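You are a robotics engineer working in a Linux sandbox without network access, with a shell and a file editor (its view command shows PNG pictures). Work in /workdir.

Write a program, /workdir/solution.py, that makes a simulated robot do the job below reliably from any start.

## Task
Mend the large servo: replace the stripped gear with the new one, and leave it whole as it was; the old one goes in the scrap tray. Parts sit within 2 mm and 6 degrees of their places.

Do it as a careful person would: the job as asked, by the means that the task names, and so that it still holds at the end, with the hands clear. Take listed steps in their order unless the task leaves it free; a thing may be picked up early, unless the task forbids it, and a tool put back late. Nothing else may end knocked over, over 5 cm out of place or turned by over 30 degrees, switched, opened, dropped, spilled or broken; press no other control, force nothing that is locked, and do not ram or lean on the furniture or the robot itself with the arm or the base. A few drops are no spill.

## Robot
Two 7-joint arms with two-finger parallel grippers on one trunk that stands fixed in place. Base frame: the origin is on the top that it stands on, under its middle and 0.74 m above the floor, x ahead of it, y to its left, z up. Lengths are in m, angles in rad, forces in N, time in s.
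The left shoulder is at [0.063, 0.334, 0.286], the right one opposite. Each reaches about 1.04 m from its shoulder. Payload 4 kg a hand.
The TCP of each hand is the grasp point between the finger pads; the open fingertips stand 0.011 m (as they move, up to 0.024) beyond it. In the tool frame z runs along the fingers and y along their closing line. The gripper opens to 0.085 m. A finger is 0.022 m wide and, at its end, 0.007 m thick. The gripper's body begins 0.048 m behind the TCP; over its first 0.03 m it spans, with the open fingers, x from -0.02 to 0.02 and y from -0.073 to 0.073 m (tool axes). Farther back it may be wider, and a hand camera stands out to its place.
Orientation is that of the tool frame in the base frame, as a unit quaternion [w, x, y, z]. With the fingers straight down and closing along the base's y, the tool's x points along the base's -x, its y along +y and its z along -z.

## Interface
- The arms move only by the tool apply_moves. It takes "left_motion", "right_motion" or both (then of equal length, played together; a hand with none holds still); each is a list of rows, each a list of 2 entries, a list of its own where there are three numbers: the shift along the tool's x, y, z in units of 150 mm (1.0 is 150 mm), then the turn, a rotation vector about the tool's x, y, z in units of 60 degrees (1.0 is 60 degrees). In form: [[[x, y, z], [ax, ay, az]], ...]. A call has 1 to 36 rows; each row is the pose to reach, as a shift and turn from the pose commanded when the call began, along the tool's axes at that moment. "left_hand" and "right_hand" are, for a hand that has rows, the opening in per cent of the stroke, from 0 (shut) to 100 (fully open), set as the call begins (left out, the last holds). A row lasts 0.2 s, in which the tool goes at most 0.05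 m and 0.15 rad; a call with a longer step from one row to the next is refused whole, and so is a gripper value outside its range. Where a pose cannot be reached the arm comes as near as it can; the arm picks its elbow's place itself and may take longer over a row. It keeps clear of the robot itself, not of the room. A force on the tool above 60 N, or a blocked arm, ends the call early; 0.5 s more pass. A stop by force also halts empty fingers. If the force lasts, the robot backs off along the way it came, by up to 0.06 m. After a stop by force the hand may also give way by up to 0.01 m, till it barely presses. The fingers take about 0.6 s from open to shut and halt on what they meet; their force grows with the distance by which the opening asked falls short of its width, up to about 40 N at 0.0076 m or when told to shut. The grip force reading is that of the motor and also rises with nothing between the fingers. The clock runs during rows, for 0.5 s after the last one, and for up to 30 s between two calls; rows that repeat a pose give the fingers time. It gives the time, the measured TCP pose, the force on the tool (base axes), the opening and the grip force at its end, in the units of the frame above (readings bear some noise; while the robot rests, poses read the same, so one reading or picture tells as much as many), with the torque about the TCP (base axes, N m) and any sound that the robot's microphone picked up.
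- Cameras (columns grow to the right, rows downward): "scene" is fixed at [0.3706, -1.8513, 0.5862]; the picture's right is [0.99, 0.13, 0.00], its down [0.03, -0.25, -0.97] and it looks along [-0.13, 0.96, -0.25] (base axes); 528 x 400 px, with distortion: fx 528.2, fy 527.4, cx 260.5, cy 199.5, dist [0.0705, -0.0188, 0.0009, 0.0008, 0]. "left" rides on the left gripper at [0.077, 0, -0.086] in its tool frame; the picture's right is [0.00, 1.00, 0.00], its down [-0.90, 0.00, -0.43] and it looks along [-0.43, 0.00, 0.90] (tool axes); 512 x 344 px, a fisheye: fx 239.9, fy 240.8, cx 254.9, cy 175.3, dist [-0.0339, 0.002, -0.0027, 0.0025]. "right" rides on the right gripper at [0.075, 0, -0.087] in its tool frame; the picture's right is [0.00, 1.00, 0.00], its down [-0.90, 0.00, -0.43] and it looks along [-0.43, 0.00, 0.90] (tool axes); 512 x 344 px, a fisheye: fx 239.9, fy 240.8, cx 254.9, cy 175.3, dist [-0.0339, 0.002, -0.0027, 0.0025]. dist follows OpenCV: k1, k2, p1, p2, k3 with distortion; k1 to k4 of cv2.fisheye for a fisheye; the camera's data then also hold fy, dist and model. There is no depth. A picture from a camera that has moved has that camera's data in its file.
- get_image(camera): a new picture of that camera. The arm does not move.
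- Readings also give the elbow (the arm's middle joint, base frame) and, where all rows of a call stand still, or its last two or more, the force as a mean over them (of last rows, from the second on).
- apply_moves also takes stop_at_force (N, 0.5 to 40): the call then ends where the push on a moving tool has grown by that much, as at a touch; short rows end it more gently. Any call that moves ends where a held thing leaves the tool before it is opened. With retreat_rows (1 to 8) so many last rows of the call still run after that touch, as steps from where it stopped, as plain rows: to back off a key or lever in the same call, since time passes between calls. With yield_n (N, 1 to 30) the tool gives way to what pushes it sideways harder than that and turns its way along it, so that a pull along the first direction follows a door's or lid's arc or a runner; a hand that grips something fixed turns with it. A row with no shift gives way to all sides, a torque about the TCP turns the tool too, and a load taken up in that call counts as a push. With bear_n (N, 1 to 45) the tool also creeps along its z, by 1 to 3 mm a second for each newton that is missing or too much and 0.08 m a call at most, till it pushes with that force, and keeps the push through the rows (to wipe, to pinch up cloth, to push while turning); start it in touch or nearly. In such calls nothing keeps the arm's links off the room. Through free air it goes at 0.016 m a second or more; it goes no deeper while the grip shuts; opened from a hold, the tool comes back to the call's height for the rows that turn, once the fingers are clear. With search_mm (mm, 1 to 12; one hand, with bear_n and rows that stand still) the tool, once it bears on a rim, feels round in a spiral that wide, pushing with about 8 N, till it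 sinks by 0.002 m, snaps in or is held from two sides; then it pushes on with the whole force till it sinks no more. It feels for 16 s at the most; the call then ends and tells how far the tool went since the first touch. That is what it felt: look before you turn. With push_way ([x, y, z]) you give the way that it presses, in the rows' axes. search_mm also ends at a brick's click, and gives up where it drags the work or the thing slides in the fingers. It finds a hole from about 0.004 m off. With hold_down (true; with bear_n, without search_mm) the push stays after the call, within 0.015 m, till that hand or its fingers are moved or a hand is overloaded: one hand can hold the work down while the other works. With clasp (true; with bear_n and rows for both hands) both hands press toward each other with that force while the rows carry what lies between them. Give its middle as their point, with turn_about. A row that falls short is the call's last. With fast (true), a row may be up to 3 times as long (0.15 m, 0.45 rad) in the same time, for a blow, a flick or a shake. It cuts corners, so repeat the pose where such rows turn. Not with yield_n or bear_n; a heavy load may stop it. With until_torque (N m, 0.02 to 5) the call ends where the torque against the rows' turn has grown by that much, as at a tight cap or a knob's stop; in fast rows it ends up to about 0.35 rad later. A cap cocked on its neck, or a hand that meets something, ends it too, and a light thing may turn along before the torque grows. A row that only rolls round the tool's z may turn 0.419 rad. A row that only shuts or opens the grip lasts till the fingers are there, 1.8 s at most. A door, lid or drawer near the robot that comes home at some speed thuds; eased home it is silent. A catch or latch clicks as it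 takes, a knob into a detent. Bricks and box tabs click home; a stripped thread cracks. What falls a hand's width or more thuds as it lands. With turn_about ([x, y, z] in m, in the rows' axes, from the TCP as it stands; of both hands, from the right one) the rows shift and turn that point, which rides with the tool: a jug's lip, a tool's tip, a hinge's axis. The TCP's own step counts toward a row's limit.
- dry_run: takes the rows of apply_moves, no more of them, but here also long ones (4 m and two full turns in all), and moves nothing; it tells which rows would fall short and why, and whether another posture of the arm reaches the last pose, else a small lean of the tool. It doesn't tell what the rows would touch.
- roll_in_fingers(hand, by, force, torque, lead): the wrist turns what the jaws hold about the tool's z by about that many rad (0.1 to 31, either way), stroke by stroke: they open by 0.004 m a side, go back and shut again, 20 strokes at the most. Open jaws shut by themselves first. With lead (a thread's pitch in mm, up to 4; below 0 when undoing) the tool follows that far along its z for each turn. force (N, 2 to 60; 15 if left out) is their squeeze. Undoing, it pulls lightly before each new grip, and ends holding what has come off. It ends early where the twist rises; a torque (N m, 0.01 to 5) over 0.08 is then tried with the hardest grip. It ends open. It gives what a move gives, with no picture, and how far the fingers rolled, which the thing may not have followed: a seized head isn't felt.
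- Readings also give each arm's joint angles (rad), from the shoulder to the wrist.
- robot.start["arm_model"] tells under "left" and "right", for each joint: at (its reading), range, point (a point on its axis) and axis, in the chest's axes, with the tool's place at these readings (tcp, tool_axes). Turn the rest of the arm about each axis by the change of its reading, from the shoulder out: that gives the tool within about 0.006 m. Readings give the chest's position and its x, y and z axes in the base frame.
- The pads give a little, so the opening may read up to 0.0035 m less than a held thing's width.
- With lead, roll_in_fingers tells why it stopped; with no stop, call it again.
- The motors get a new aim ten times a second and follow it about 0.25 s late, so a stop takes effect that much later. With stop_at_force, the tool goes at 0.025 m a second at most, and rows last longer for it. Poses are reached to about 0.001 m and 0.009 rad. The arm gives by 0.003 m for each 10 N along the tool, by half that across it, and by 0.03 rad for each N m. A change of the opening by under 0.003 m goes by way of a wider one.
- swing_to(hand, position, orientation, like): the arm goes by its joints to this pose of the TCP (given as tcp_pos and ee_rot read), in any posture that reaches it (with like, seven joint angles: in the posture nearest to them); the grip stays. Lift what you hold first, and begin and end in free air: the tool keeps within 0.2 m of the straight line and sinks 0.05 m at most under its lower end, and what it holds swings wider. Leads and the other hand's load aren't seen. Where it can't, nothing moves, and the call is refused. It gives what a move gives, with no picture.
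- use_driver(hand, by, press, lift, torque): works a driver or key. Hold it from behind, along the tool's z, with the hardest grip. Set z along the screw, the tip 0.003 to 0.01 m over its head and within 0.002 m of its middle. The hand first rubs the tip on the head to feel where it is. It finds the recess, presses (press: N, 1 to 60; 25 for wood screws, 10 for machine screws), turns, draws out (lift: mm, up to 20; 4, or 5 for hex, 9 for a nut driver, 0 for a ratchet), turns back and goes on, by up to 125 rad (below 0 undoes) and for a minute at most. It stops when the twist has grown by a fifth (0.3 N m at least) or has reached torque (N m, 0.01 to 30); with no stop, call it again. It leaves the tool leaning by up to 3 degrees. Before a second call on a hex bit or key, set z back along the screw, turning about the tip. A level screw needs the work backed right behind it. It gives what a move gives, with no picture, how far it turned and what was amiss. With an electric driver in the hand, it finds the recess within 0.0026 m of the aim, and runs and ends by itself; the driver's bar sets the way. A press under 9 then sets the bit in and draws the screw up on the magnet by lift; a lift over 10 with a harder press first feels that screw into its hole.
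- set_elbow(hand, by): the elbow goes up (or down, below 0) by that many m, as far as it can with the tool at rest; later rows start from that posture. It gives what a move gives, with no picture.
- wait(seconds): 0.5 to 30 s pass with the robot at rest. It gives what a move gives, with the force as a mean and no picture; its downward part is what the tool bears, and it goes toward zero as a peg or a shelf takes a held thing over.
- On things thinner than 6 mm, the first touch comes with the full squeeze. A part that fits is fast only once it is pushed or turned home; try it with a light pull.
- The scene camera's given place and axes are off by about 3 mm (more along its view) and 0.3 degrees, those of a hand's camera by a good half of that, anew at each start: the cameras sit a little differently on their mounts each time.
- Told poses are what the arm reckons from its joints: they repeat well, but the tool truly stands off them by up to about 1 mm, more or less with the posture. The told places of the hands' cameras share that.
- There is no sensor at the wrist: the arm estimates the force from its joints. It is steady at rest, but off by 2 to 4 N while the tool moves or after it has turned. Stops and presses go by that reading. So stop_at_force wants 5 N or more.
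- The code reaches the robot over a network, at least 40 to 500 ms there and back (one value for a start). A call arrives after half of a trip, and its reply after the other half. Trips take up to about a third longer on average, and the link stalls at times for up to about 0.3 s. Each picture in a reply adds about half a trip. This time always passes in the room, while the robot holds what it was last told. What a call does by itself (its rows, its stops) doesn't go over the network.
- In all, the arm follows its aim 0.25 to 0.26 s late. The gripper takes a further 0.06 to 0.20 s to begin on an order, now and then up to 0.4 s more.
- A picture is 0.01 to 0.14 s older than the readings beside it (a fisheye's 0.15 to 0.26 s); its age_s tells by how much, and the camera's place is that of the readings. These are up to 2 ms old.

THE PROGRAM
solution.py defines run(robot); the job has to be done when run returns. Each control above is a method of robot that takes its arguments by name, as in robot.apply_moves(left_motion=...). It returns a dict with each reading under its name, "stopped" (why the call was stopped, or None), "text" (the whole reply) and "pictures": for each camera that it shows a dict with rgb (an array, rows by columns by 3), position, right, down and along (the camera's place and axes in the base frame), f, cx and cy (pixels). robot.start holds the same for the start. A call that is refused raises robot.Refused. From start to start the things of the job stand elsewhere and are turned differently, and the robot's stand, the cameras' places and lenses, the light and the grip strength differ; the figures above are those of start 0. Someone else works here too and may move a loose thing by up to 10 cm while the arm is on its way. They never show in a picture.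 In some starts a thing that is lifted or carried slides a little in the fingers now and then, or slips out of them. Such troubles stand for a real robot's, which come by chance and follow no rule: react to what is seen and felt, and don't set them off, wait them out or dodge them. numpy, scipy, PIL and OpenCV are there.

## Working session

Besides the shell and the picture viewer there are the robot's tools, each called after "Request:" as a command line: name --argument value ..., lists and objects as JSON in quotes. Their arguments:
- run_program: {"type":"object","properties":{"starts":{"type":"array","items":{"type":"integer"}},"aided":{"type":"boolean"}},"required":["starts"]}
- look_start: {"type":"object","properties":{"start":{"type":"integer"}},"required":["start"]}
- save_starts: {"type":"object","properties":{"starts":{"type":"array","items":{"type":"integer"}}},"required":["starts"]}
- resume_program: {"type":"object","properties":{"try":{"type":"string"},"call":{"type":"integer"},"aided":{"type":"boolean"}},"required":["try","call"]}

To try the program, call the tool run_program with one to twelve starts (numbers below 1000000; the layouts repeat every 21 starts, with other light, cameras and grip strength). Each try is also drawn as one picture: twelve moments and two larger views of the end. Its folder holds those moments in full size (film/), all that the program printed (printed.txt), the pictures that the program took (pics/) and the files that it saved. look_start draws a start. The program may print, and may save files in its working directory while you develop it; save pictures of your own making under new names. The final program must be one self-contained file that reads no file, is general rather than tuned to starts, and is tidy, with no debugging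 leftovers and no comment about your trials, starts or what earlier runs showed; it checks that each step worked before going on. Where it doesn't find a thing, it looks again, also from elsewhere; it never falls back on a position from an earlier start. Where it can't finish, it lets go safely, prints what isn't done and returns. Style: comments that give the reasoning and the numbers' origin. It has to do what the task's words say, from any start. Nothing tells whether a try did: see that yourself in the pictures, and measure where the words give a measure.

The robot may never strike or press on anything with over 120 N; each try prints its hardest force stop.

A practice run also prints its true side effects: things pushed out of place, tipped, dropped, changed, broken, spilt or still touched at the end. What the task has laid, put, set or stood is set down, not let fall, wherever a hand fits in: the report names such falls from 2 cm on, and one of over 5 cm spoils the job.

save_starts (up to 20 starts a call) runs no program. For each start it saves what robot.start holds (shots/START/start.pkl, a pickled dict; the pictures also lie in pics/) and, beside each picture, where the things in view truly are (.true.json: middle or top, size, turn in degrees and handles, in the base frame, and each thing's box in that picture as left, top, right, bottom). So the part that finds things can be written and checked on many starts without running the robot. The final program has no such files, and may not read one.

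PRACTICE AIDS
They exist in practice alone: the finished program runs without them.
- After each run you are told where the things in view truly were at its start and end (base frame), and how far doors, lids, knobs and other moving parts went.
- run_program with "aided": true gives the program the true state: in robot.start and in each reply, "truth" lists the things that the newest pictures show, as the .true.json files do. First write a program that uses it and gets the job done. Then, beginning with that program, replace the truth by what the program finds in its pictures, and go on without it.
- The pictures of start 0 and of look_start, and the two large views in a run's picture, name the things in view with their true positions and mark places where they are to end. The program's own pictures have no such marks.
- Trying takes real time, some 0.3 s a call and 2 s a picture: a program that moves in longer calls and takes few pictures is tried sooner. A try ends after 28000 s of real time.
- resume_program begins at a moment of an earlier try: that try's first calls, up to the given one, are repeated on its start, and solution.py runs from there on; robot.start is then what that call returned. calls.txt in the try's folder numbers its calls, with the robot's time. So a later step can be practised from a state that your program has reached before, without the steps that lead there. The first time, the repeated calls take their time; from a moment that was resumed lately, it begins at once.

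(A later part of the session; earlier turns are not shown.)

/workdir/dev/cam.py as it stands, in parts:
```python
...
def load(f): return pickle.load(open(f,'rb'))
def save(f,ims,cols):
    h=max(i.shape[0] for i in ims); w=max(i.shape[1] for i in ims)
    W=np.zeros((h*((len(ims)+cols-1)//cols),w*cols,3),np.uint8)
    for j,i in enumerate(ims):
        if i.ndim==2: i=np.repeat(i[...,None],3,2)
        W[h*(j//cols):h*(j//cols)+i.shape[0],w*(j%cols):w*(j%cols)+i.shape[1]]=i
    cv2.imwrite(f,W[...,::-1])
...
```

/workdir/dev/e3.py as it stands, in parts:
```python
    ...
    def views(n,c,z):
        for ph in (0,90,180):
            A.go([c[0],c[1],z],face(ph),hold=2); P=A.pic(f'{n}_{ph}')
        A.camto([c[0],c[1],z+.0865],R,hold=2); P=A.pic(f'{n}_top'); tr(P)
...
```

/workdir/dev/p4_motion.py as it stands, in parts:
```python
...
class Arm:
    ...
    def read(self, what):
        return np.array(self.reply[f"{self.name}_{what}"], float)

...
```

```bash
cd /workdir && cat dev/p3_vision.py dev/off.py dev/cam.py dev/mont.py
```

```text
# ======================================================================
# Seeing
# ======================================================================

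# The green bench top in a picture in which white things come out grey. Each picture is
# scaled to this, which takes out the light's strength and the camera's colour cast.
BENCH_COLOUR = np.array([93.0, 118.0, 96.0], np.float32)


def ramp(value, zero, one):
    return np.clip((value - zero) / (one - zero), 0, 1)


def sample(image, pixels):
    """The image at these (..., 2) pixel places; 0 outside it."""
    grid = pixels.reshape(len(pixels), -1, 2).astype(np.float32)
    values = cv2.remap(image, grid, None, cv2.INTER_LINEAR)
    return values.reshape(pixels.shape[:-1] + image.shape[2:])


def disc(radius):
    """A round kernel with this radius in cells."""
    span = np.arange(-int(np.ceil(radius)), int(np.ceil(radius)) + 1)
    return (np.hypot(*np.meshgrid(span, span)) <= radius).astype(np.uint8)


class View:
    """A hand camera's picture. mount is the correction of that camera's place, in the tool frame."""

    def __init__(self, picture, tool, opening, mount, bare_points):
        self.picture, self.tool, self.mount = picture, tool, mount
        self.axes = np.array([picture["right"], picture["down"], picture["along"]], float)
        rgb = cv2.GaussianBlur(picture["rgb"].astype(np.float32), (0, 0), 0.7)
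        self.seen = self._unhidden(opening)
        pixels = self.project(bare_points)
        pixels = pixels[sample(self.seen, pixels) > 0.99]
        bench = np.median(sample(rgb, pixels), axis=0) if len(pixels) > 20 else BENCH_COLOUR
        rgb *= BENCH_COLOUR / np.maximum(bench, 1)
        self.bright = rgb.mean(2) / BENCH_COLOUR.mean()
        # Ratios of the channels don't change in a shadow; the 6 keeps the grain of dark pixels down.
        red, green, blue = cv2.split(np.log(rgb + 6))
        self.red_green, self.green_blue = red - green, green - blue
        self._likeness = {}

    @property
    def position(self):
        return self.picture["position"] + self.tool.R @ self.mount

    def project(self, points):
        x, y, z = np.moveaxis((points - self.position) @ self.axes.T, -1, 0)
        aside = np.hypot(x, y) + 1e-9
        angle = np.minimum(np.arctan2(aside, z), 1.5)
        scale = angle * np.polyval(np.r_[self.picture["dist"][::-1], 1], angle ** 2) / aside
        return np.stack([self.picture["cx"] + self.picture["f"] * x * scale,
                         self.picture["cy"] + self.picture["fy"] * y * scale], -1)

    def _unhidden(self, opening):
        """1 where the picture shows the room: inside the lens's circle and beside the fingers."""
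        rows, columns = self.picture["rgb"].shape[:2]
        seen = np.zeros((rows, columns), np.float32)
        cv2.circle(seen, (round(self.picture["cx"]), round(self.picture["cy"])), columns // 2 - 6, 1, -1)
        half, tip = opening / 2, finger_reach(opening)
        pad = list(itertools.product((-0.012, 0.012), (half - 0.001, half + 0.008), (tip + 0.001, tip - 0.04)))
        back = list(itertools.product((-0.008, 0.008), (half, half + 0.016), (tip - 0.006, tip - 0.04)))
        links = [(x, y, z) for x in (-0.021, 0.021) for y, z in
                 ((half, tip - 0.04), (half + 0.034, tip - 0.046), (0.075, -0.06), (0.004, -0.07))]
        palm = list(itertools.product((-0.021, 0.021), (0, 0.04), (-0.046, -0.075)))
        for corners, side in itertools.product((pad, back, links, palm), (-1, 1)):
            pixels = self.project(self.tool.apply(np.multiply(corners, [1, side, 1])))
            cv2.fillConvexPoly(seen, cv2.convexHull(np.round(pixels).astype(np.int32)), 0)
        return cv2.erode(seen, disc(1.5))

    def likeness(self, colour):
        """From 0 to 1, how much each pixel looks like this colour. Each ramp lies halfway
        between the readings of that material and of the ones it has to be told from."""
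        if colour not in self._likeness:
            rg, gb = self.red_green, self.green_blue
            green, warm = (gb - rg) / 2, rg + gb
            if colour == "bench":
                like = ramp(green, 0.08, 0.15) * ramp(np.abs(warm), 0.4, 0.3) * ramp(self.bright, 0.1, 0.2)
            elif colour == "neutral":
                like = ramp(green, 0.16, 0.06) * ramp(warm, 0.55, 0.3) * ramp(warm, -0.45, -0.22)
            elif colour == "white":
                like = self.likeness("neutral") * ramp(self.bright, 0.3, 0.55)
            elif colour == "grey":
                like = self.likeness("neutral")
            elif colour == "red":
                like = ramp(rg, 0.2, 0.6) * ramp(gb - 0.5 * rg, 0.25, 0.0)
            elif colour == "blue":
                like = ramp(warm, -0.25, -0.45) * ramp(gb, 0.0, -0.15)
            else:   # the yellow plastic and the brass differ only in brightness
                like = ramp(gb, 0.35, 0.8) * ramp(rg - 0.5 * gb, 0.15, -0.05) * ramp(rg, -0.1, 0.05)
            self._likeness[colour] = like.astype(np.float32)
        return self._likeness[colour]

    def outline(self, thing, pose):
        """Points on the thing (base frame) that lie on its silhouette, about 2 pixels apart,
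        their pixels, and the silhouette's outward normals there."""
        hulls = []
        for piece in thing.pieces:
            corners = pose.apply(piece)
            pixels = self.project(corners)
            order = cv2.convexHull(pixels.astype(np.float32), returnPoints=False)[:, 0]
            hulls.append((corners[order], pixels[order]))
        points, onward = [], []
        for corners, pixels in hulls:
            edges = np.roll(corners, -1, 0) - corners
            ends = np.r_[0, np.cumsum(np.linalg.norm(np.roll(pixels, -1, 0) - pixels, axis=1))]
            at = np.interp(np.arange(0.5, ends[-1], 2.0), ends, np.arange(len(ends)))
            edge = at.astype(int)
            here = corners[edge] + (at - edge)[:, None] * edges[edge]
            shown, spots = np.ones(len(here), bool), self.project(here)
            for _, other in hulls:
                if other is not pixels:
                    outward = unit(np.roll(other, -1, 0) - other) @ [[0, -1], [1, 0]]
                    shown &= (spots @ outward.T - (other * outward).sum(1)).max(1) > 0.7
            points.append(here[shown])
            onward.append(edges[edge][shown])
        points, onward = np.vstack(points), np.vstack(onward)
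        pixels = self.project(points)
        return points, pixels, unit(self.project(points + 0.01 * onward) - pixels) @ [[0, -1], [1, 0]]

    def edges(self, thing, pose, reach):
        """Where the thing's colour ends, within reach (m) of its silhouette: the points, how their
        pixels move outward per metre that they move, how far out the edge is, and how clear it is."""
        points, pixels, normals = self.outline(thing, pose)
        if not len(points):
            return points, points, np.zeros(0), np.zeros(0)
        span = np.ceil(reach * self.picture["f"] / np.linalg.norm(pose.p - self.position)) + 3
        steps = np.arange(-span, span + 0.1, 0.5)
        across = pixels[:, None] + steps[:, None] * normals[:, None]
        drop = -ndimage.gaussian_filter1d(sample(self.likeness(thing.colour), across), 2.0, order=1, mode="nearest")
        drop *= ndimage.minimum_filter1d(sample(self.seen, across), 5) > 0.99
        best = 1 + np.argmax((drop * (1 - 0.4 * (steps / span) ** 2))[:, 1:-1], axis=1)
        before, peak, after = (drop[np.arange(len(drop)), best + k] for k in (-1, 0, 1))
        out = steps[best] + 0.25 * np.clip((after - before) / np.maximum(2 * peak - before - after, 1e-6), -2, 2)
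        # A full step in a picture blurred by a pixel falls by about 0.14 in half a pixel.
        clear = ramp(np.minimum(before, after), 0.03, 0.11) * (sample(self.seen, pixels) > 0.99)
        moves = np.stack([((self.project(points + 1e-4 * axis) - pixels) * normals).sum(1) / 1e-4
                          for axis in np.eye(3)], 1)
        return points, moves, out, clear

    def silhouette(self, thing, pose):
        inside = np.zeros(self.seen.shape, np.uint8)
        for piece in thing.pieces:
            pixels = self.project(pose.apply(piece))
            pixels -= 0.5 * unit(pixels - pixels.mean(0))      # the filling adds half a pixel
            cv2.fillConvexPoly(inside, cv2.convexHull(np.round(16 * pixels).astype(np.int32)), 1, shift=4)
        return inside

    def agreement(self, thing, pose):
        """Overlap (0 to 1) of the silhouette with the thing's colour in and 4 mm round it,
        and the share of the silhouette that is in sight."""
        inside = self.silhouette(thing, pose)
        rim = 0.004 * self.picture["f"] / np.linalg.norm(pose.p - self.position)
        around = cv2.dilate(inside, disc(min(rim + 1, 12))) - inside
        like = self.likeness(thing.colour) * self.seen
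        in_sight = (inside * self.seen).sum()
        return (inside * like).sum() / (in_sight + (around * like).sum() + 1), in_sight / (inside.sum() + 1.0)


def agreement(views, thing, pose):
    overlap, in_sight = np.array([view.agreement(thing, pose) for view in views]).T
    return overlap @ in_sight / max(in_sight.sum(), 0.3)


def fit(views, members, pose, leeway, reach=0.008, axes=np.eye(3), mount=None):
    """Move a pose until the silhouettes of its members, (thing, pose in that frame), lie on
    the edges in the views.

    leeway: how far it may be off along and about the three axes (m, rad; 0 holds it fixed).
    mount: a camera's correction, which is then found too, in place.
    """
    leeway = np.r_[leeway, np.full(3, 0.0 if mount is None else 0.002), 0.5]
    pivot = members[0][1].apply(members[0][0].middle)
    total = np.zeros(10)       # in units of the leeway; the last is how far colours bleed outward, in pixels
    for within in np.geomspace(reach, 0.0012, 7):
        rows, misses, weights = [], [], []
        for view, (thing, offset) in itertools.product(views, members):
            points, moves, out, clear = view.edges(thing, pose * offset, within)
            out = out - total[9] * leeway[9]
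            own = -moves @ view.tool.R if view.mount is mount else 0 * moves
            rows.append(np.c_[moves @ axes, np.cross(points - pose.apply(pivot), moves) @ axes,
                              own, np.ones(len(out))])
            misses.append(out)
            weights.append(clear / (1 + (out / (0.4 + 0.3 * within * np.linalg.norm(moves, axis=1))) ** 2))
        rows, misses, weights = np.vstack(rows) * leeway, np.concatenate(misses), np.concatenate(weights)
        step = np.linalg.solve(rows.T @ (weights[:, None] * rows) + np.eye(10), rows.T @ (weights * misses) - total)
        step /= max(1.0, np.linalg.norm((step * leeway)[3:6]) / 0.3)
        total += step
        step *= leeway
        R = turn(axes @ step[3:6]) @ pose.R
        pose = Pose(pose.apply(pivot) + axes @ step[:3] - R @ pivot, R)
        if mount is not None:
            mount += step[6:9]
    return pose


ON_A_LEVEL = np.array([0.02, 0.02, 0.0, 0.0, 0.0, 0.5])
UPRIGHT = np.array([0.02, 0.02, 0.02, 0.0, 0.0, 0.5])
ANY_WAY = np.array([0.02, 0.02, 0.02, 0.5, 0.5, 0.5])


def fit_thing(views, thing, pose, leeway, **options):
    found = fit(views, [(thing, Pose([0, 0, 0]))], pose, leeway, **options)
    if thing.round:     # a silhouette doesn't show its turn, so that stays as it was
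        found.R = pose.R @ turn(tip_over(pose.R.T @ found.axis))
    return found
import sys,glob,pickle,os
sys.path.insert(0,'/workdir/dev')
from cam import load,save,ticks
for f in sorted(glob.glob('/workdir/dev/p[0-9]_*.py')): exec(compile(open(f).read(),f,'exec'))
np.set_printoptions(precision=2,suppress=True,linewidth=200)
BARE=np.array([(x,y,0) for x in np.arange(.0,.33,.02) for y in np.arange(-.45,.65,.02)])
def mkview(P,mount=None):
    v=View(P,Pose(P['tcp'],P['R']),P['w'],P.get('mount',np.zeros(3)) if mount is None else mount,P.get('bare',BARE)); v.T={t['name']:t for t in P.get('truth') or []}; return v
def tpose(t,th): return Pose([t['centre'][0],t['centre'][1],t['foot_top_z'][0]],turn_z(np.radians(t['yaw'])))
def crop(v,c,things=(),half=50,sc=4,img=None):
    o=np.round(v.project(np.array(c))).astype(int)-half
    im=v.picture['rgb'] if img is None else np.repeat((img*255).astype(np.uint8)[...,None],3,2)
    im=(im*(.6+.4*v.seen[...,None])+(1-v.seen[...,None])*[0,0,50]).astype(np.uint8)
    im=cv2.warpAffine(im,np.array([[sc,0,-(o[0]-.5)*sc-.5],[0,sc,-(o[1]-.5)*sc-.5]]),(int(2*half*sc),int(2*half*sc)),flags=cv2.INTER_CUBIC)
    for th,pose in things:
        for p in v.outline(th,pose)[1]: cv2.circle(im,tuple(np.round((p-o+.5)*sc-.5).astype(int).tolist()),1,(255,0,255),-1)
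    return im
import numpy as np, cv2, pickle
def axes(P): return np.array([P['right'],P['down'],P['along']],float)
def project(P,X):
    X=np.asarray(X,float); c=(X-P['position'])@axes(P).T; k=P['dist']
    if P['model']=='fisheye':
        r=np.hypot(c[...,0],c[...,1])+1e-12; t=np.arctan2(r,c[...,2]); t2=t*t
        s=t*(1+t2*(k[0]+t2*(k[1]+t2*(k[2]+t2*k[3]))))/r
        x,y=c[...,0]*s,c[...,1]*s
    else:
        a,b=c[...,0]/c[...,2],c[...,1]/c[...,2]; r2=a*a+b*b; g=1+r2*(k[0]+r2*(k[1]+r2*k[4]))
        x=a*g+2*k[2]*a*b+k[3]*(r2+2*a*a); y=b*g+k[2]*(r2+2*b*b)+2*k[3]*a*b
    return np.stack([P['f']*x+P['cx'],P['fy']*y+P['cy']],-1)
def rays(P,uv):
    uv=np.asarray(uv,float); x=(uv[...,0]-P['cx'])/P['f']; y=(uv[...,1]-P['cy'])/P['fy']; k=P['dist']
    d=np.hypot(x,y)+1e-12; t=d.copy()
    for _ in range(8):
        t2=t*t; t=d/(1+t2*(k[0]+t2*(k[1]+t2*(k[2]+t2*k[3]))))
    return np.stack([x/d*np.sin(t),y/d*np.sin(t),np.cos(t)],-1)@axes(P)
def onz(P,uv,z):
    d=rays(P,uv); return P['position']+d*((z-P['position'][2])/d[...,2])[...,None]
def ortho(P,c,z,hw,hh,res):
    # columns: +x, rows: -y
    xs=c[0]+np.arange(-hw,hw,res); ys=c[1]-np.arange(-hh,hh,res)
    X,Y=np.meshgrid(xs,ys); uv=project(P,np.stack([X,Y,np.full_like(X,z)],-1)).astype(np.float32)
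    return cv2.remap(P['rgb'],uv[...,0],uv[...,1],cv2.INTER_CUBIC)
def facing(P,c,hw,res):
    c=np.array(c,float); d=c-P['position']; d/=np.linalg.norm(d); r=np.cross(d,[0,0,1]); r/=np.linalg.norm(r); dn=np.cross(d,r)
    a=np.arange(-hw,hw,res); A,B=np.meshgrid(a,a); uv=project(P,c+A[...,None]*r+B[...,None]*dn).astype(np.float32)
    return cv2.remap(P['rgb'],uv[...,0],uv[...,1],cv2.INTER_CUBIC)
def ticks(im,res,step=.005):
    im=im.copy(); h,w=im.shape[:2]; n=step/res
    for i in range(-40,41):
        for j in range(-40,41):
            cv2.circle(im,(int(round(w/2+i*n)),int(round(h/2+j*n))),2 if i==0 and j==0 else 1,(0,255,255) if i and j else (255,0,255),-1)
    return im
def load(f): return pickle.load(open(f,'rb'))
def save(f,ims,cols):
    h=max(i.shape[0] for i in ims); w=max(i.shape[1] for i in ims)
    W=np.zeros((h*((len(ims)+cols-1)//cols),w*cols,3),np.uint8)
    for j,i in enumerate(ims):
        if i.ndim==2: i=np.repeat(i[...,None],3,2)
        W[h*(j//cols):h*(j//cols)+i.shape[0],w*(j%cols):w*(j%cols)+i.shape[1]]=i
    cv2.imwrite(f,W[...,::-1])
import json
def loadpng(f):
    P=json.load(open(f[:-4]+'.json'))
    for k in ('position','right','down','along','dist'): P[k]=np.array(P[k])
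    P['rgb']=cv2.imread(f)[...,::-1].copy(); return P
import sys,pickle,numpy as np
from PIL import Image
# mont.py out cols scale [crop x0,y0,x1,y1] files
out,cols,sc=sys.argv[1],int(sys.argv[2]),float(sys.argv[3])
fs=sys.argv[4:]; crop=None
if ',' in fs[0]: crop=tuple(map(int,fs[0].split(','))); fs=fs[1:]
ims=[]
for f in fs:
    im=Image.fromarray(pickle.load(open(f,'rb'))['rgb']) if f.endswith('pkl') else Image.open(f).convert('RGB')
    if crop: im=im.crop(crop)
    ims.append(im.resize((int(im.width*sc),int(im.height*sc)),Image.BICUBIC))
w=max(i.width for i in ims);h=max(i.height for i in ims)
W=Image.new('RGB',(w*cols,h*((len(ims)+cols-1)//cols)))
for j,im in enumerate(ims): W.paste(im,(w*(j%cols),h*(j//cols)))
W.save(out)
```

```bash
cd /workdir && cat dev/p4_motion.py dev/x_survey.py lay.py
```

```text
# ======================================================================
# The arms
# ======================================================================

STROKE = 0.085                       # full opening
ROW_SHIFT, ROW_TURN = 0.150, np.pi / 3   # the units of a row
MOST_ROWS = 36
CAMERA_IN_TOOL = np.array([0.076, 0.0, -0.087])
# The fingertips are above everything on the bench (see TALLEST) from this TCP height on.
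SAFE_HEIGHT = 0.32

# The trunk as capsules (end, end, radius), measured in the scene camera's pictures:
# its foot, the two long edges of the plate on it, and the mast that leans backward.
TRUNK = [((0.0, 0.0, 0.0), (0.0, 0.0, 0.045), 0.052),
         ((-0.11, 0.012, 0.093), (0.061, 0.012, 0.093), 0.016),
         ((-0.11, -0.012, 0.093), (0.061, -0.012, 0.093), 0.016),
         ((0.0, 0.0, 0.1), (-0.175, 0.0, 0.8), 0.02)]
SELF_MARGIN = 0.008                  # the arm model is good to 0.006 m


class Trouble(Exception):
    """A step didn't work; it can be tried again after a new look."""


class Slipped(Trouble):
    """The part left the fingers."""


def finger_reach(opening):
    """How far the fingertips stand beyond the TCP: they swing on 57 mm links, from
    0.011 m when open to 0.024 m when nearly shut."""
    return min(0.024, np.sqrt(0.05715 ** 2 - (opening / 2 - 0.0049) ** 2) - 0.032)


def hand_spheres(opening):
    """Spheres (x, y, z, radius; tool frame) that cover the hand above its fingertips."""
    half, tip = opening / 2, finger_reach(opening)
    spheres = [(0, 0, -0.075, 0.024), (0, 0, -0.135, 0.042),           # palm, body
               (0, 0, -0.18, 0.042), (0, 0, -0.225, 0.042), (0, 0, -0.27, 0.05),
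               (0.083, 0, -0.098, 0.02), (0.055, 0, -0.115, 0.013),    # camera on its stalk
               (-0.04, 0, -0.103, 0.024)]                              # cable box
    for side in (-1, 1):
        spheres += [(0, side * (half + 0.005), tip - 0.036, 0.013),    # finger
                    (0, side * (half + 0.014), tip - 0.06, 0.02),      # knuckles
                    (0, side * 0.048, -0.07, 0.024),
                    (0.058, side * 0.026, -0.15, 0.024)]               # the wrist's sensor bar
    return np.array(spheres)


def distance_to_segment(points, a, b):
    a, b = np.asarray(a, float), np.asarray(b, float)
    along = np.clip((points - a) @ (b - a) / ((b - a) @ (b - a)), 0, 1)
    return np.linalg.norm(points - a - along[..., None] * (b - a), axis=-1)


class Arm:
    """One arm, always worked with its elbow up in the plane through base and wrist."""

    def __init__(self, robot, name, bench):
        self.robot, self.name, self.bench = robot, name, bench
        self.other = None
        self.reply = robot.start
        self.pose = self.measured        # the commanded pose, from which rows count
        self.opening = STROKE
        self.load = None                 # spheres round the held part, in the tool frame
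        self.resting = False
        self.mount = np.zeros(6)         # correction of the camera's told place and axes
        model = robot.start["arm_model"][name]
        joints = np.array(model["point"]) + robot.start["chest position"]
        self.limits = np.array(model["range"])
        self.side = -model["axis"][0][2]         # +1 left, -1 right: they mirror each other
        self.shoulder = np.array([joints[0, 0], joints[0, 1], joints[1, 2]])
        self.upper = np.linalg.norm(joints[3] - joints[1])
        self.fore = np.linalg.norm(joints[5] - joints[3])
        self.hand = np.linalg.norm(np.subtract(model["tcp"], model["point"][5]))

    # ---- readings

    def read(self, what):
        return np.array(self.reply[f"{self.name}_{what}"], float)

    @property
    def measured(self):
        return Pose(self.read("tcp_pos"), Rotation.from_quat(np.roll(self.read("ee_rot"), -1)).as_matrix())

    @property
    def width(self):
        return float(self.read("grip_width"))

    def heard(self, sound):
        return any(line.startswith("heard") and sound in line for line in self.reply["text"].split("\n"))

    def capsules(self):
        """This arm as the other one's obstacle."""
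        tool = self.measured
        elbow, wrist = self.read("elbow"), tool.p - self.hand * tool.axis
        return [(self.shoulder * [1, 1, 0], self.shoulder, 0.05), (self.shoulder, elbow, 0.055),
                (elbow, wrist, 0.06), (wrist, tool.p - 0.08 * tool.axis, 0.1)]

    # ---- what can be reached, and without touching anything

    def solve(self, places, axes):
        """Joint angles, elbows and wrists for many tool poses at once."""
        wrist = places - self.hand * axes[:, :, 2]
        to = wrist - self.shoulder
        bearing = np.arctan2(to[:, 1], to[:, 0])
        cosine = ((to ** 2).sum(1) - self.upper ** 2 - self.fore ** 2) / (2 * self.upper * self.fore)
        bend = np.arccos(np.clip(cosine, -1, 1))
        pitch = (np.arctan2(np.hypot(to[:, 0], to[:, 1]), to[:, 2])
                 - np.arctan2(self.fore * np.sin(bend), self.upper + self.fore * np.cos(bend)))
        elbow = self.shoulder + self.upper * (turn_z(bearing) @ turn_y(pitch))[:, :, 2]
        # What is left for the wrist is a z-y-z turn; its last joint reads 0 with the camera outward.
        rest = (turn_z(bearing) @ turn_y(pitch + bend)).transpose(0, 2, 1) @ axes @ turn_z(np.pi)
        roll = wrap(np.arctan2(rest[:, 1, 2], rest[:, 0, 2]), np.pi)
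        rest = turn_z(-roll) @ rest
        nod, twist = np.arctan2(rest[:, 0, 2], rest[:, 2, 2]), np.arctan2(rest[:, 1, 0], rest[:, 1, 1])
        angles = np.stack([-self.side * bearing, pitch, 0 * bend, bend,
                           self.side * roll, nod, self.side * twist], 1)
        return angles, elbow, wrist

    def room(self, places, axes, opening, load=None):
        """For many tool poses, the least clearance in m; below 0 if it touches or can't be reached."""
        angles, elbow, wrist = self.solve(places, axes)
        spheres = hand_spheres(opening)
        if load is not None:
            spheres = np.vstack([spheres, load])
        centres = places[:, None] + np.einsum("nij,kj->nki", axes, spheres[:, :3])
        room = self.bench.headroom(centres, spheres[:, 3]).min(1)

        share = np.linspace(0, 1, 7)[None, :, None]
        forearm = wrist[:, None] + share * (elbow - wrist)[:, None]
        upper_arm = elbow[:, None] + share[:, :4] * (self.shoulder - elbow)[:, None]
        everything = np.concatenate([centres, forearm, upper_arm], 1)
        radii = np.r_[spheres[:, 3], np.full(11, 0.052)]
        for a, b, radius in TRUNK + self.other.capsules():
            gap = distance_to_segment(everything, a, b) - radii - radius
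            room = np.minimum(room, gap.min(1) - SELF_MARGIN)
        gap = distance_to_segment(centres, self.shoulder * [1, 1, 0], self.shoulder) - spheres[:, 3] - 0.055
        room = np.minimum(room, gap.min(1) - SELF_MARGIN)

        # The elbow wanders a little by itself, so the rolling joints keep more in reserve.
        reserve = np.array([0.3, 0.1, 0.0, 0.025, 0.3, 0.1, 0.3])
        within = (angles > self.limits[:, 0] + reserve) & (angles < self.limits[:, 1] - reserve)
        # Near a stretched elbow, or with a straight wrist rolled aside, small steps need large turns.
        steady = (angles[:, 3] > 0.3) & ((np.abs(angles[:, 5]) > 0.2) | (np.abs(angles[:, 4]) < 0.6))
        return np.where(within.all(1) & steady & (np.abs(angles[:, 4]) < 1.4), room, -1.0)

    def room_at(self, poses, opening, load=None):
        return self.room(np.array([pose.p for pose in poses]), np.array([pose.R for pose in poses]), opening, load)

    # ---- ways through free air

    def _state(self, pose):
        """A pose as (x, y, z, twist, tilt about x, tilt about y). The twist counts from the
        arm's own bearing, so a straight line in these numbers never winds the wrist past its end."""
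        tilt = tip_over(-pose.axis)
        level = Pose(pose.p, turn(-tilt) @ pose.R)
        to = pose.p - self.hand * pose.axis - self.shoulder
        return np.r_[pose.p, wrap(level.yaw - np.arctan2(to[1], to[0])), tilt[:2]]

    def _poses(self, states):
        tilt = turn(np.c_[states[:, 4:], np.zeros(len(states))])
        to = states[:, :3] + self.hand * tilt[:, :, 2] - self.shoulder
        return states[:, :3], tilt @ turn_z(states[:, 3] + np.arctan2(to[:, 1], to[:, 0])) @ FINGERS_DOWN

    def _along(self, corners, shift, angle):
        """Poses along straight lines between states, in steps of this shift and angle at most."""
        states = []
        for a, b in zip(corners, corners[1:]):
            axes = self._poses(np.linspace(a, b, 9))[1]
            swing = 8 * np.linalg.norm(turn_of(axes[1:] @ axes[:-1].transpose(0, 2, 1)), axis=1).max()
            count = int(np.ceil(max(np.linalg.norm(b[:3] - a[:3]) / shift, swing / angle, 1)))
            states.append(np.linspace(a, b, count + 1)[1:])
        return self._poses(np.vstack(states))

    def _plan(self, goal):
        """The shortest clear way: straight, else up, across and down, if need be round a corner."""
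        a, b = self._state(self.pose), self._state(goal)
        ways = [[a, b]]
        top = max(a[2], b[2])
        asides = [(0, 0)] + [(r * np.cos(t), r * np.sin(t))
                             for r in (0.08, 0.16, 0.3) for t in np.arange(8) * np.pi / 4]
        for height in {top, top + 0.03, top + 0.07, max(top, 0.24), max(top, SAFE_HEIGHT + 0.02)}:
            over_a, over_b = np.r_[a[:2], height, a[3:]], np.r_[b[:2], height, b[3:]]
            for aside, turned in itertools.product(asides, (0.5, 0.0, 1.0)):
                corner = np.r_[(a[:2] + b[:2]) / 2 + aside, height, a[3:] + turned * (b[3:] - a[3:])]
                ways.append([a, over_a, corner, over_b, b])
        ways.sort(key=lambda way: np.linalg.norm(np.diff(way, axis=0) * [1, 1, 1, 0.1, 0.1, 0.1], axis=1).sum())

        half, tip = self.opening / 2 + 0.003, finger_reach(self.opening) - 0.012
        load = np.array([(0, -half, tip, 0.013), (0, half, tip, 0.013)])
        if self.load is not None:
            load = np.vstack([load, self.load])
        # Where an end itself is tight, the way may be as tight near that end, but no tighter.
        ends = np.minimum(self.room_at([self.pose, goal], self.opening, load), 0) - 0.002
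        for way in ways:
            way = [state for i, state in enumerate(way) if i in (0, 1) or not np.allclose(state, way[i - 1])]
            places, axes = self._along(way, 0.012, 0.12)
            need = np.zeros(len(places))
            for end, room in zip((a, b), ends):
                near = np.linalg.norm(places[:, :2] - end[:2], axis=1) < 0.005
                need[near] = np.minimum(need[near], room)
            if (self.room(places, axes, self.opening, load) >= need).all():
                return way
        return None

    # ---- moving

    def _play(self, poses, opening=None, **options):
        """One call of apply_moves through these poses. True if something stopped it."""
        back = self.pose.inverse()
        rows = [[(step.p / ROW_SHIFT).tolist(), (turn_of(step.R) / ROW_TURN).tolist()]
                for step in (back * pose for pose in poses)]
        options[f"{self.name}_motion"] = rows
        if opening is not None:
            options[f"{self.name}_hand"] = float(np.clip(100 * opening / STROKE, 0, 100))
        self.resting = False
        try:
            self.reply = self.other.reply = self.robot.apply_moves(**options)
        except self.robot.Refused as refusal:
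            raise Trouble(f"a move was refused ({refusal})")
        stop = self.reply["stopped"] or ""
        short = "out of reach" in self.reply["text"]
        if "on the row's line" in stop:
            way = unit(poses[-1].p - self.pose.p)
            self.pose = Pose(self.pose.p + way * (way @ (self.measured.p - self.pose.p)), poses[-1].R)
        elif stop or short or "bear_n" in options or "yield_n" in options:
            self.pose = self.measured
        else:
            self.pose = poses[-1]
        self.opening = max(self.width, 0.0)
        # The thinnest thing ever held is the 8 mm shaft.
        if self.load is not None and self.width < 0.003:
            self.load = None
            raise Slipped("the part slipped out of the fingers")
        if short:
            raise Trouble("the arm fell short of a pose")
        return bool(stop)

    def _follow(self, poses, opening=None):
        for first in range(0, len(poses), MOST_ROWS):
            if self._play(poses[first:first + MOST_ROWS], opening):
                raise Trouble(f"a move was stopped ({self.reply['stopped']})")
            opening = None

    def _line(self, goal, step):
        shift, swing = goal.p - self.pose.p, turn_of(goal.R @ self.pose.R.T)
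        count = int(np.ceil(max(np.linalg.norm(shift) / step, np.linalg.norm(swing) / 0.1, 1)))
        count = min(count, MOST_ROWS)
        return [Pose(self.pose.p + shift * k / count, turn(swing * k / count) @ self.pose.R)
                for k in range(1, count + 1)]

    def slide(self, goal, step=0.015, opening=None):
        """A straight move, with step metres a row."""
        self._follow(self._line(goal, step), opening)

    def feel(self, goal, force=6.0, step=0.002):
        """A slow straight move that ends at a touch. True if it touched."""
        return self._play(self._line(goal, step), stop_at_force=force)

    def set_fingers(self, opening):
        self._play([self.pose] * 2, opening)

    def travel(self, goal, opening=None):
        """Go through free air. False, with nothing moved, if there is no clear way."""
        before = self.opening
        self.opening = max(before, opening or 0.0)
        way = self._plan(goal)
        self.opening = before
        if way is None:
            return False
        # A part is carried at 0.1 m/s, an empty hand goes at nearly the rows' limit.
        places, axes = self._along(way, 0.04 if self.load is None else 0.02, 0.135)
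        self._follow([Pose(p, R) for p, R in zip(places, axes)] + [goal], opening)
        return True

    def station(self, bearing, radius):
        """A pose high over the bench, with the camera outward; a bearing above 0 is to the arm's own side."""
        yaw = self.side * np.radians(bearing)
        place = self.shoulder + radius * turn_z(yaw)[:, 0]
        return Pose([place[0], place[1], SAFE_HEIGHT], tool_down(yaw))

    def rest(self):
        """Get out of the other arm's way, to this arm's own side."""
        if not self.resting:
            self.resting = self.travel(self.station(80, 0.3), STROKE)
        return self.resting
import pickle
class FakeBench:
    h=.27
    def headroom(s,c,r): return c[...,2]-r-np.where(c[...,0]>.3,.27,s.h)
def run(robot):
    b=FakeBench(); L=Arm(robot,'left',b); R=Arm(robot,'right',b); L.other=R; R.other=L
    out=[];T={}
    def pic(a):
        o=robot.get_image(camera=a.name); P=dict(o['pictures'][a.name]); P['truth']=o.get('truth'); P['arm']=a.name; P['tcp']=a.measured.p; P['R']=a.measured.R; P['w']=a.width; out.append(P)
        for t in o['truth']: T[t['name']]=t
    def go(a,x,y,z,yaw,p=True):
        if a.travel(Pose([x,y,z],tool_down(np.radians(yaw)))):
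            if p: pic(a)
        else: print('no way',a.name,x,y,z,yaw)
    def rest(a): go(a,.36,.33*a.side,.32,0,False)
    first,second=(L,R) if L.pose.p[1]+R.pose.p[1]>0 else (R,L)
    rest(first)
    go(second,.2,0,.32,0); go(second,.34,.2*second.side,.32,0); rest(second)
    go(first,.34,.2*first.side,.32,0); rest(first); pic(first)
    c=T['gear cover']['centre']
    a=R if 0<c[1]<.3 else L
    for yaw in ((0,90,180) if a is R or c[1]>0 else (0,-50)): go(a,c[0]+.01,c[1]+.01,.15*0+.32,yaw,False) if yaw==0 else None; b.h=.1; go(a,c[0]+.01,c[1]+.01,.15,yaw)
    pickle.dump(out,open('views.pkl','wb'))
import pickle,json,glob,sys
import numpy as np
from PIL import Image
S=[int(a) for a in sys.argv[1:]] or list(range(23))+[42]
for i in S:
    s=pickle.load(open(f'shots/{i}/start.pkl','rb'))
    seen={}
    for f in glob.glob(f'shots/{i}/pics/*.true.json'):
        for t in json.load(open(f))['things']:
            seen[(t['name'],tuple(t.get('centre',t.get('top'))))]=t
    print('==',i,'L',s['left_tcp_pos'],'R',s['right_tcp_pos'],'chest',s['chest position'],'cam',s['pictures']['scene']['position'], s['pictures']['scene']['f'],s['pictures']['right']['f'],s['pictures']['left']['f'],s['pictures']['right']['rgb'].shape, s['arm_model']['right']['point'][0])
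    for k in sorted(seen):
        t=seen[k]; print('   ',t['name'],k[1],t['size'],t['yaw'],t.get('tilt'))
```

```bash
cd /workdir && ls runs/004_start14 runs/005_start14 runs/006_start14 runs/008_start105 && cat > /tmp/a.py <<'E'
exec(open('/workdir/dev/off.py').read())
ims=[]
for s in (106,112):
    V=load(f'/workdir/runs/008_start{s}/views.pkl')
    ims+=[P['rgb'] for P in V[:6]]
save('/tmp/a.png',ims,3)
print(V[0].keys()); print(V[0]['truth'])
E
python3 /tmp/a.py; cat dev/lib0.py
```

```text
runs/004_start14:
calls.txt
cover_grip.pkl
cover_held.pkl
film
film.png
nocover_0.pkl
nocover_180.pkl
nocover_90.pkl
nocover_top.pkl
nowheel_0.pkl
nowheel_180.pkl
nowheel_90.pkl
nowheel_top.pkl
pics
printed.txt
solution.py
wheel_grip.pkl
wheel_held.pkl

runs/005_start14:
bare_0.pkl
bare_180.pkl
bare_90.pkl
bare_top.pkl
calls.txt
cover_grip.pkl
cover_held.pkl
cover_own.pkl
cover_side0.pkl
cover_side25.pkl
film
film.png
noout_0.pkl
noout_180.pkl
noout_90.pkl
noout_top.pkl
old_grip.pkl
old_held.pkl
old_own.pkl
old_side0.pkl
old_side25.pkl
out_grip.pkl
out_held.pkl
out_own.pkl
out_side0.pkl
out_side25.pkl
pics
printed.txt
solution.py
wheel_grip.pkl
wheel_held.pkl
wheel_own.pkl
wheel_side0.pkl
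wheel_side25.pkl

runs/006_start14:
calls.txt
film
film.png
output_held.pkl
pics
printed.txt
solution.py
stripped_held.pkl

runs/008_start105:
calls.txt
film
film.png
pics
printed.txt
solution.py
views.pkl
dict_keys(['position', 'right', 'down', 'along', 'f', 'cx', 'cy', 'fy', 'dist', 'model', 'age_s', 'rgb', 'truth', 'arm', 'tcp', 'R', 'w'])
[{'name': 'new gear', 'centre': [0.064, 0.237, 0.008], 'size': [0.025, 0.023, 0.016], 'yaw': 51.0, 'tilt': 0, 'foot_top_z': [0.0, 0.016]}, {'name': 'gear cover', 'centre': [0.177, 0.03, 0.062], 'size': [0.068, 0.036, 0.026], 'yaw': -90.0, 'tilt': 0, 'foot_top_z': [0.049, 0.075]}, {'name': 'drive wheel', 'centre': [0.177, 0.014, 0.086], 'size': [0.028, 0.028, 0.015], 'yaw': -90.0, 'tilt': 0, 'foot_top_z': [0.078, 0.093]}, {'name': 'scrap', 'top': [0.133, -0.146, 0.004], 'size': [0.094, 0.074], 'yaw': -58.0}, {'name': 'leaflet', 'centre': [0.366, 0.134, 0.133], 'size': [0.42, 0.193, 0.265], 'yaw': -91.0, 'tilt': 0, 'foot_top_z': [0.0, 0.265]}, {'name': 'small dish', 'centre': [0.227, 0.42, 0.011], 'size': [0.066, 0.066, 0.022], 'yaw': -90.0, 'tilt': 0, 'foot_top_z': [0.0, 0.022]}, {'name': 'scrap tray', 'centre': [0.133, -0.146, 0.012], 'size': [0.1, 0.08, 0.024], 'yaw': -58.0, 'tilt': 0, 'foot_top_z': [0.0, 0.024]}, {'name': 'trackball ball', 'centre': [0.295, -0.176, 0.025], 'size': [0.04, 0.04, 0.04], 'yaw': 154.0, 'tilt': 0, 'foot_top_z': [0.005, 0.045]}, {'name': 'gear holder', 'centre': [0.2, 0.225, 0.011], 'size': [0.13, 0.06, 0.021], 'yaw': -100.0, 'tilt': 0, 'foot_top_z': [0.0, 0.021]}, {'name': 'small dish', 'centre': [0.295, -0.176, 0.011], 'size': [0.066, 0.066, 0.022], 'yaw': -109.0, 'tilt': 0, 'foot_top_z': [0.0, 0.022]}, {'name': 'puzzle piece', 'centre': [0.217, 0.518, 0.009], 'size': [0.079, 0.039, 0.018], 'yaw': 179.0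, 'tilt': 0, 'foot_top_z': [0.0, 0.018]}, {'name': 'puzzle piece', 'centre': [0.077, 0.421, 0.009], 'size': [0.059, 0.059, 0.018], 'yaw': -177.0, 'tilt': 0, 'foot_top_z': [0.0, 0.018]}, {'name': 'puzzle piece', 'centre': [0.217, 0.615, 0.009], 'size': [0.039, 0.079, 0.018], 'yaw': -88.0, 'tilt': 0, 'foot_top_z': [0.0, 0.018]}]
import numpy as np, cv2, pickle, json
from scipy.spatial.transform import Rotation as Rot
def q2R(q): return Rot.from_quat([q[1],q[2],q[3],q[0]]).as_matrix()
def R2q(R):
    x,y,z,w=Rot.from_matrix(R).as_quat(); return [w,x,y,z]
DOWN=np.diag([-1.,1,-1])
def Rz(a): return Rot.from_rotvec([0,0,a]).as_matrix()
def down(yaw,pitch=0.,roll=0.):
    return Rz(np.radians(yaw))@DOWN@Rot.from_rotvec([0,np.radians(pitch),0]).as_matrix()@Rot.from_rotvec([np.radians(roll),0,0]).as_matrix()
class Arm:
    def __init__(s,robot,name):
        s.r=robot; s.n=name; s.last=robot.start; s.sync()
    def sync(s): s.p=s.pos.copy(); s.R=s.rot.copy()
    @property
    def pos(s): return np.array(s.last[s.n+'_tcp_pos'])
    @property
    def rot(s): return q2R(s.last[s.n+'_ee_rot'])
    def show(s,tag=''):
        l=s.last;n=s.n
        extra=[t for t in l['text'].split('\n') if not t.startswith(('left_','right_','chest','time','left joints allow','right joints allow'))]
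        print(tag,'t',l['time'],'cmd',s.p.round(4),'pos',s.pos,'dR',np.degrees(Rot.from_matrix(s.rot@s.R.T).as_rotvec()).round(2),'F',l[n+'_wrist_force'],'M',l[n+'_moment'],'w',l[n+'_grip_width'],'gf',l[n+'_finger_force'],'q',np.round(l[n+'_joint angles'],2).tolist(),extra)
    def rows(s,p,R,step=.04,astep=.13,hold=0):
        d=s.R.T@(np.array(p)-s.p); w=Rot.from_matrix(s.R.T@R).as_rotvec()
        n=int(max(1,np.ceil(np.linalg.norm(d)/step),np.ceil(np.linalg.norm(w)/astep)))
        rows=[[(d*k/n/.15).tolist(),(w*k/n/(np.pi/3)).tolist()] for k in range(1,n+1)]
        return rows+[rows[-1]]*hold
    def go(s,p=None,R=None,w=None,step=.04,astep=.13,hold=0,tag='',**kw):
        p=s.p if p is None else np.array(p,float); R=s.R if R is None else R
        rows=s.rows(p,R,step,astep,hold)
        kw[s.n+'_motion']=rows
        if w is not None: kw[s.n+'_hand']=float(np.clip(w/.085*100,0,100))
        s.last=s.r.apply_moves(**kw)
        s.p=p.copy(); s.R=R.copy()
        s.show(tag)
        if s.last['stopped'] or np.linalg.norm(s.pos-p)>.012: s.sync()
        return s.last
    def swing(s,p,R,like=None):
        kw={} if like is None else dict(like=list(like))
        s.last=s.r.swing_to(hand=s.n,position=list(map(float,p)),orientation=list(map(float,R2q(R))),**kw)
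        s.p=np.array(p,float); s.R=R.copy(); s.show('swing'); print(s.last[s.n+'_joint angles'])
    def pic(s,name=None,cam=None):
        o=s.r.get_image(camera=cam or s.n)
        P=o['pictures'][cam or s.n]
        if name:
            P=dict(P); P['tcp']=np.array(o.get(s.n+'_tcp_pos',s.pos)); P['R']=q2R(o.get(s.n+'_ee_rot',R2q(s.rot))); P['truth']=o.get('truth'); P['w']=s.last[s.n+'_grip_width']
            pickle.dump(P,open(name+'.pkl','wb'))
        return P
    def camto(s,c,R,**kw):
        return s.go(np.array(c)-R@np.array([.076,0,-.0865]),R,**kw)
    def lookat(s,t,dist,R,**kw):
        return s.camto(np.array(t)-R@np.array([-.43,0,.903])*dist,R,**kw)
def face(phi,pitch=0.,roll=0.): return down(phi-180,pitch,roll)
class Kin:
    def __init__(s,start,name):
        m=start['arm_model'][name]; c=np.array(start['chest position'])
        s.q0=np.array(m['at']); s.rng=np.array(m['range']); s.pt=np.array(m['point'])+c
        s.ax=np.array(m['axis']); s.ax/=np.linalg.norm(s.ax,axis=1)[:,None]
        s.tcp=np.array(m['tcp'])+c; s.R0=np.array(m['tool_axes']).T
    def fk(s,q):
        R=np.eye(3);t=np.zeros(3);P=[];A=[]
        for i in range(7):
            P.append(R@s.pt[i]+t);A.append(R@s.ax[i])
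            Ri=cv2.Rodrigues(s.ax[i]*(q[i]-s.q0[i]))[0]
            t=t+R@(s.pt[i]-Ri@s.pt[i]);R=R@Ri
        return R@s.tcp+t,R@s.R0,np.array(P),np.array(A)
    def ik(s,p,R,q=None):
        if q is None:
            d=np.array(p)-s.pt[0]; a=np.arctan2(d[1],d[0])*s.ax[0][2]
            q=np.array([a,.5,0,1.8,0,.84,0])
            _,R1,_,A=s.fk(q); q[6]=Rot.from_matrix(R@R1.T).as_rotvec()@A[6]
        q=np.array(q,float)
        for it in range(60):
            p1,R1,P,A=s.fk(q)
            e=np.r_[p-p1,.3*Rot.from_matrix(R@R1.T).as_rotvec()]
            if np.linalg.norm(e)<1e-4: break
            J=np.c_[np.cross(A,p1-P),.3*A].T; J[:,2]=0
            dq=J.T@np.linalg.solve(J@J.T+1e-4*np.eye(6),e)
            q=np.clip(q+dq*min(1,.4/abs(dq).max()),s.rng[:,0],s.rng[:,1])
        return q,np.linalg.norm(e)
def _sw(s,p,R):
    q,e=Kin(s.r.start,s.n).ik(np.array(p),R); print('ik',q.round(2),e); s.swing(p,R,q)
Arm.sw=_sw
def tr(P,names=('gear','wheel')):
    for t in P.get('truth') or []:
        if any(n in t['name'] for n in names) and 'holder' not in t['name']: print('   ',t['name'],t['centre'],t['size'],t['yaw'],t['tilt'],t['foot_top_z'],{k:v for k,v in t.items() if k not in('name','centre','size','yaw','tilt','foot_top_z','box')})
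```

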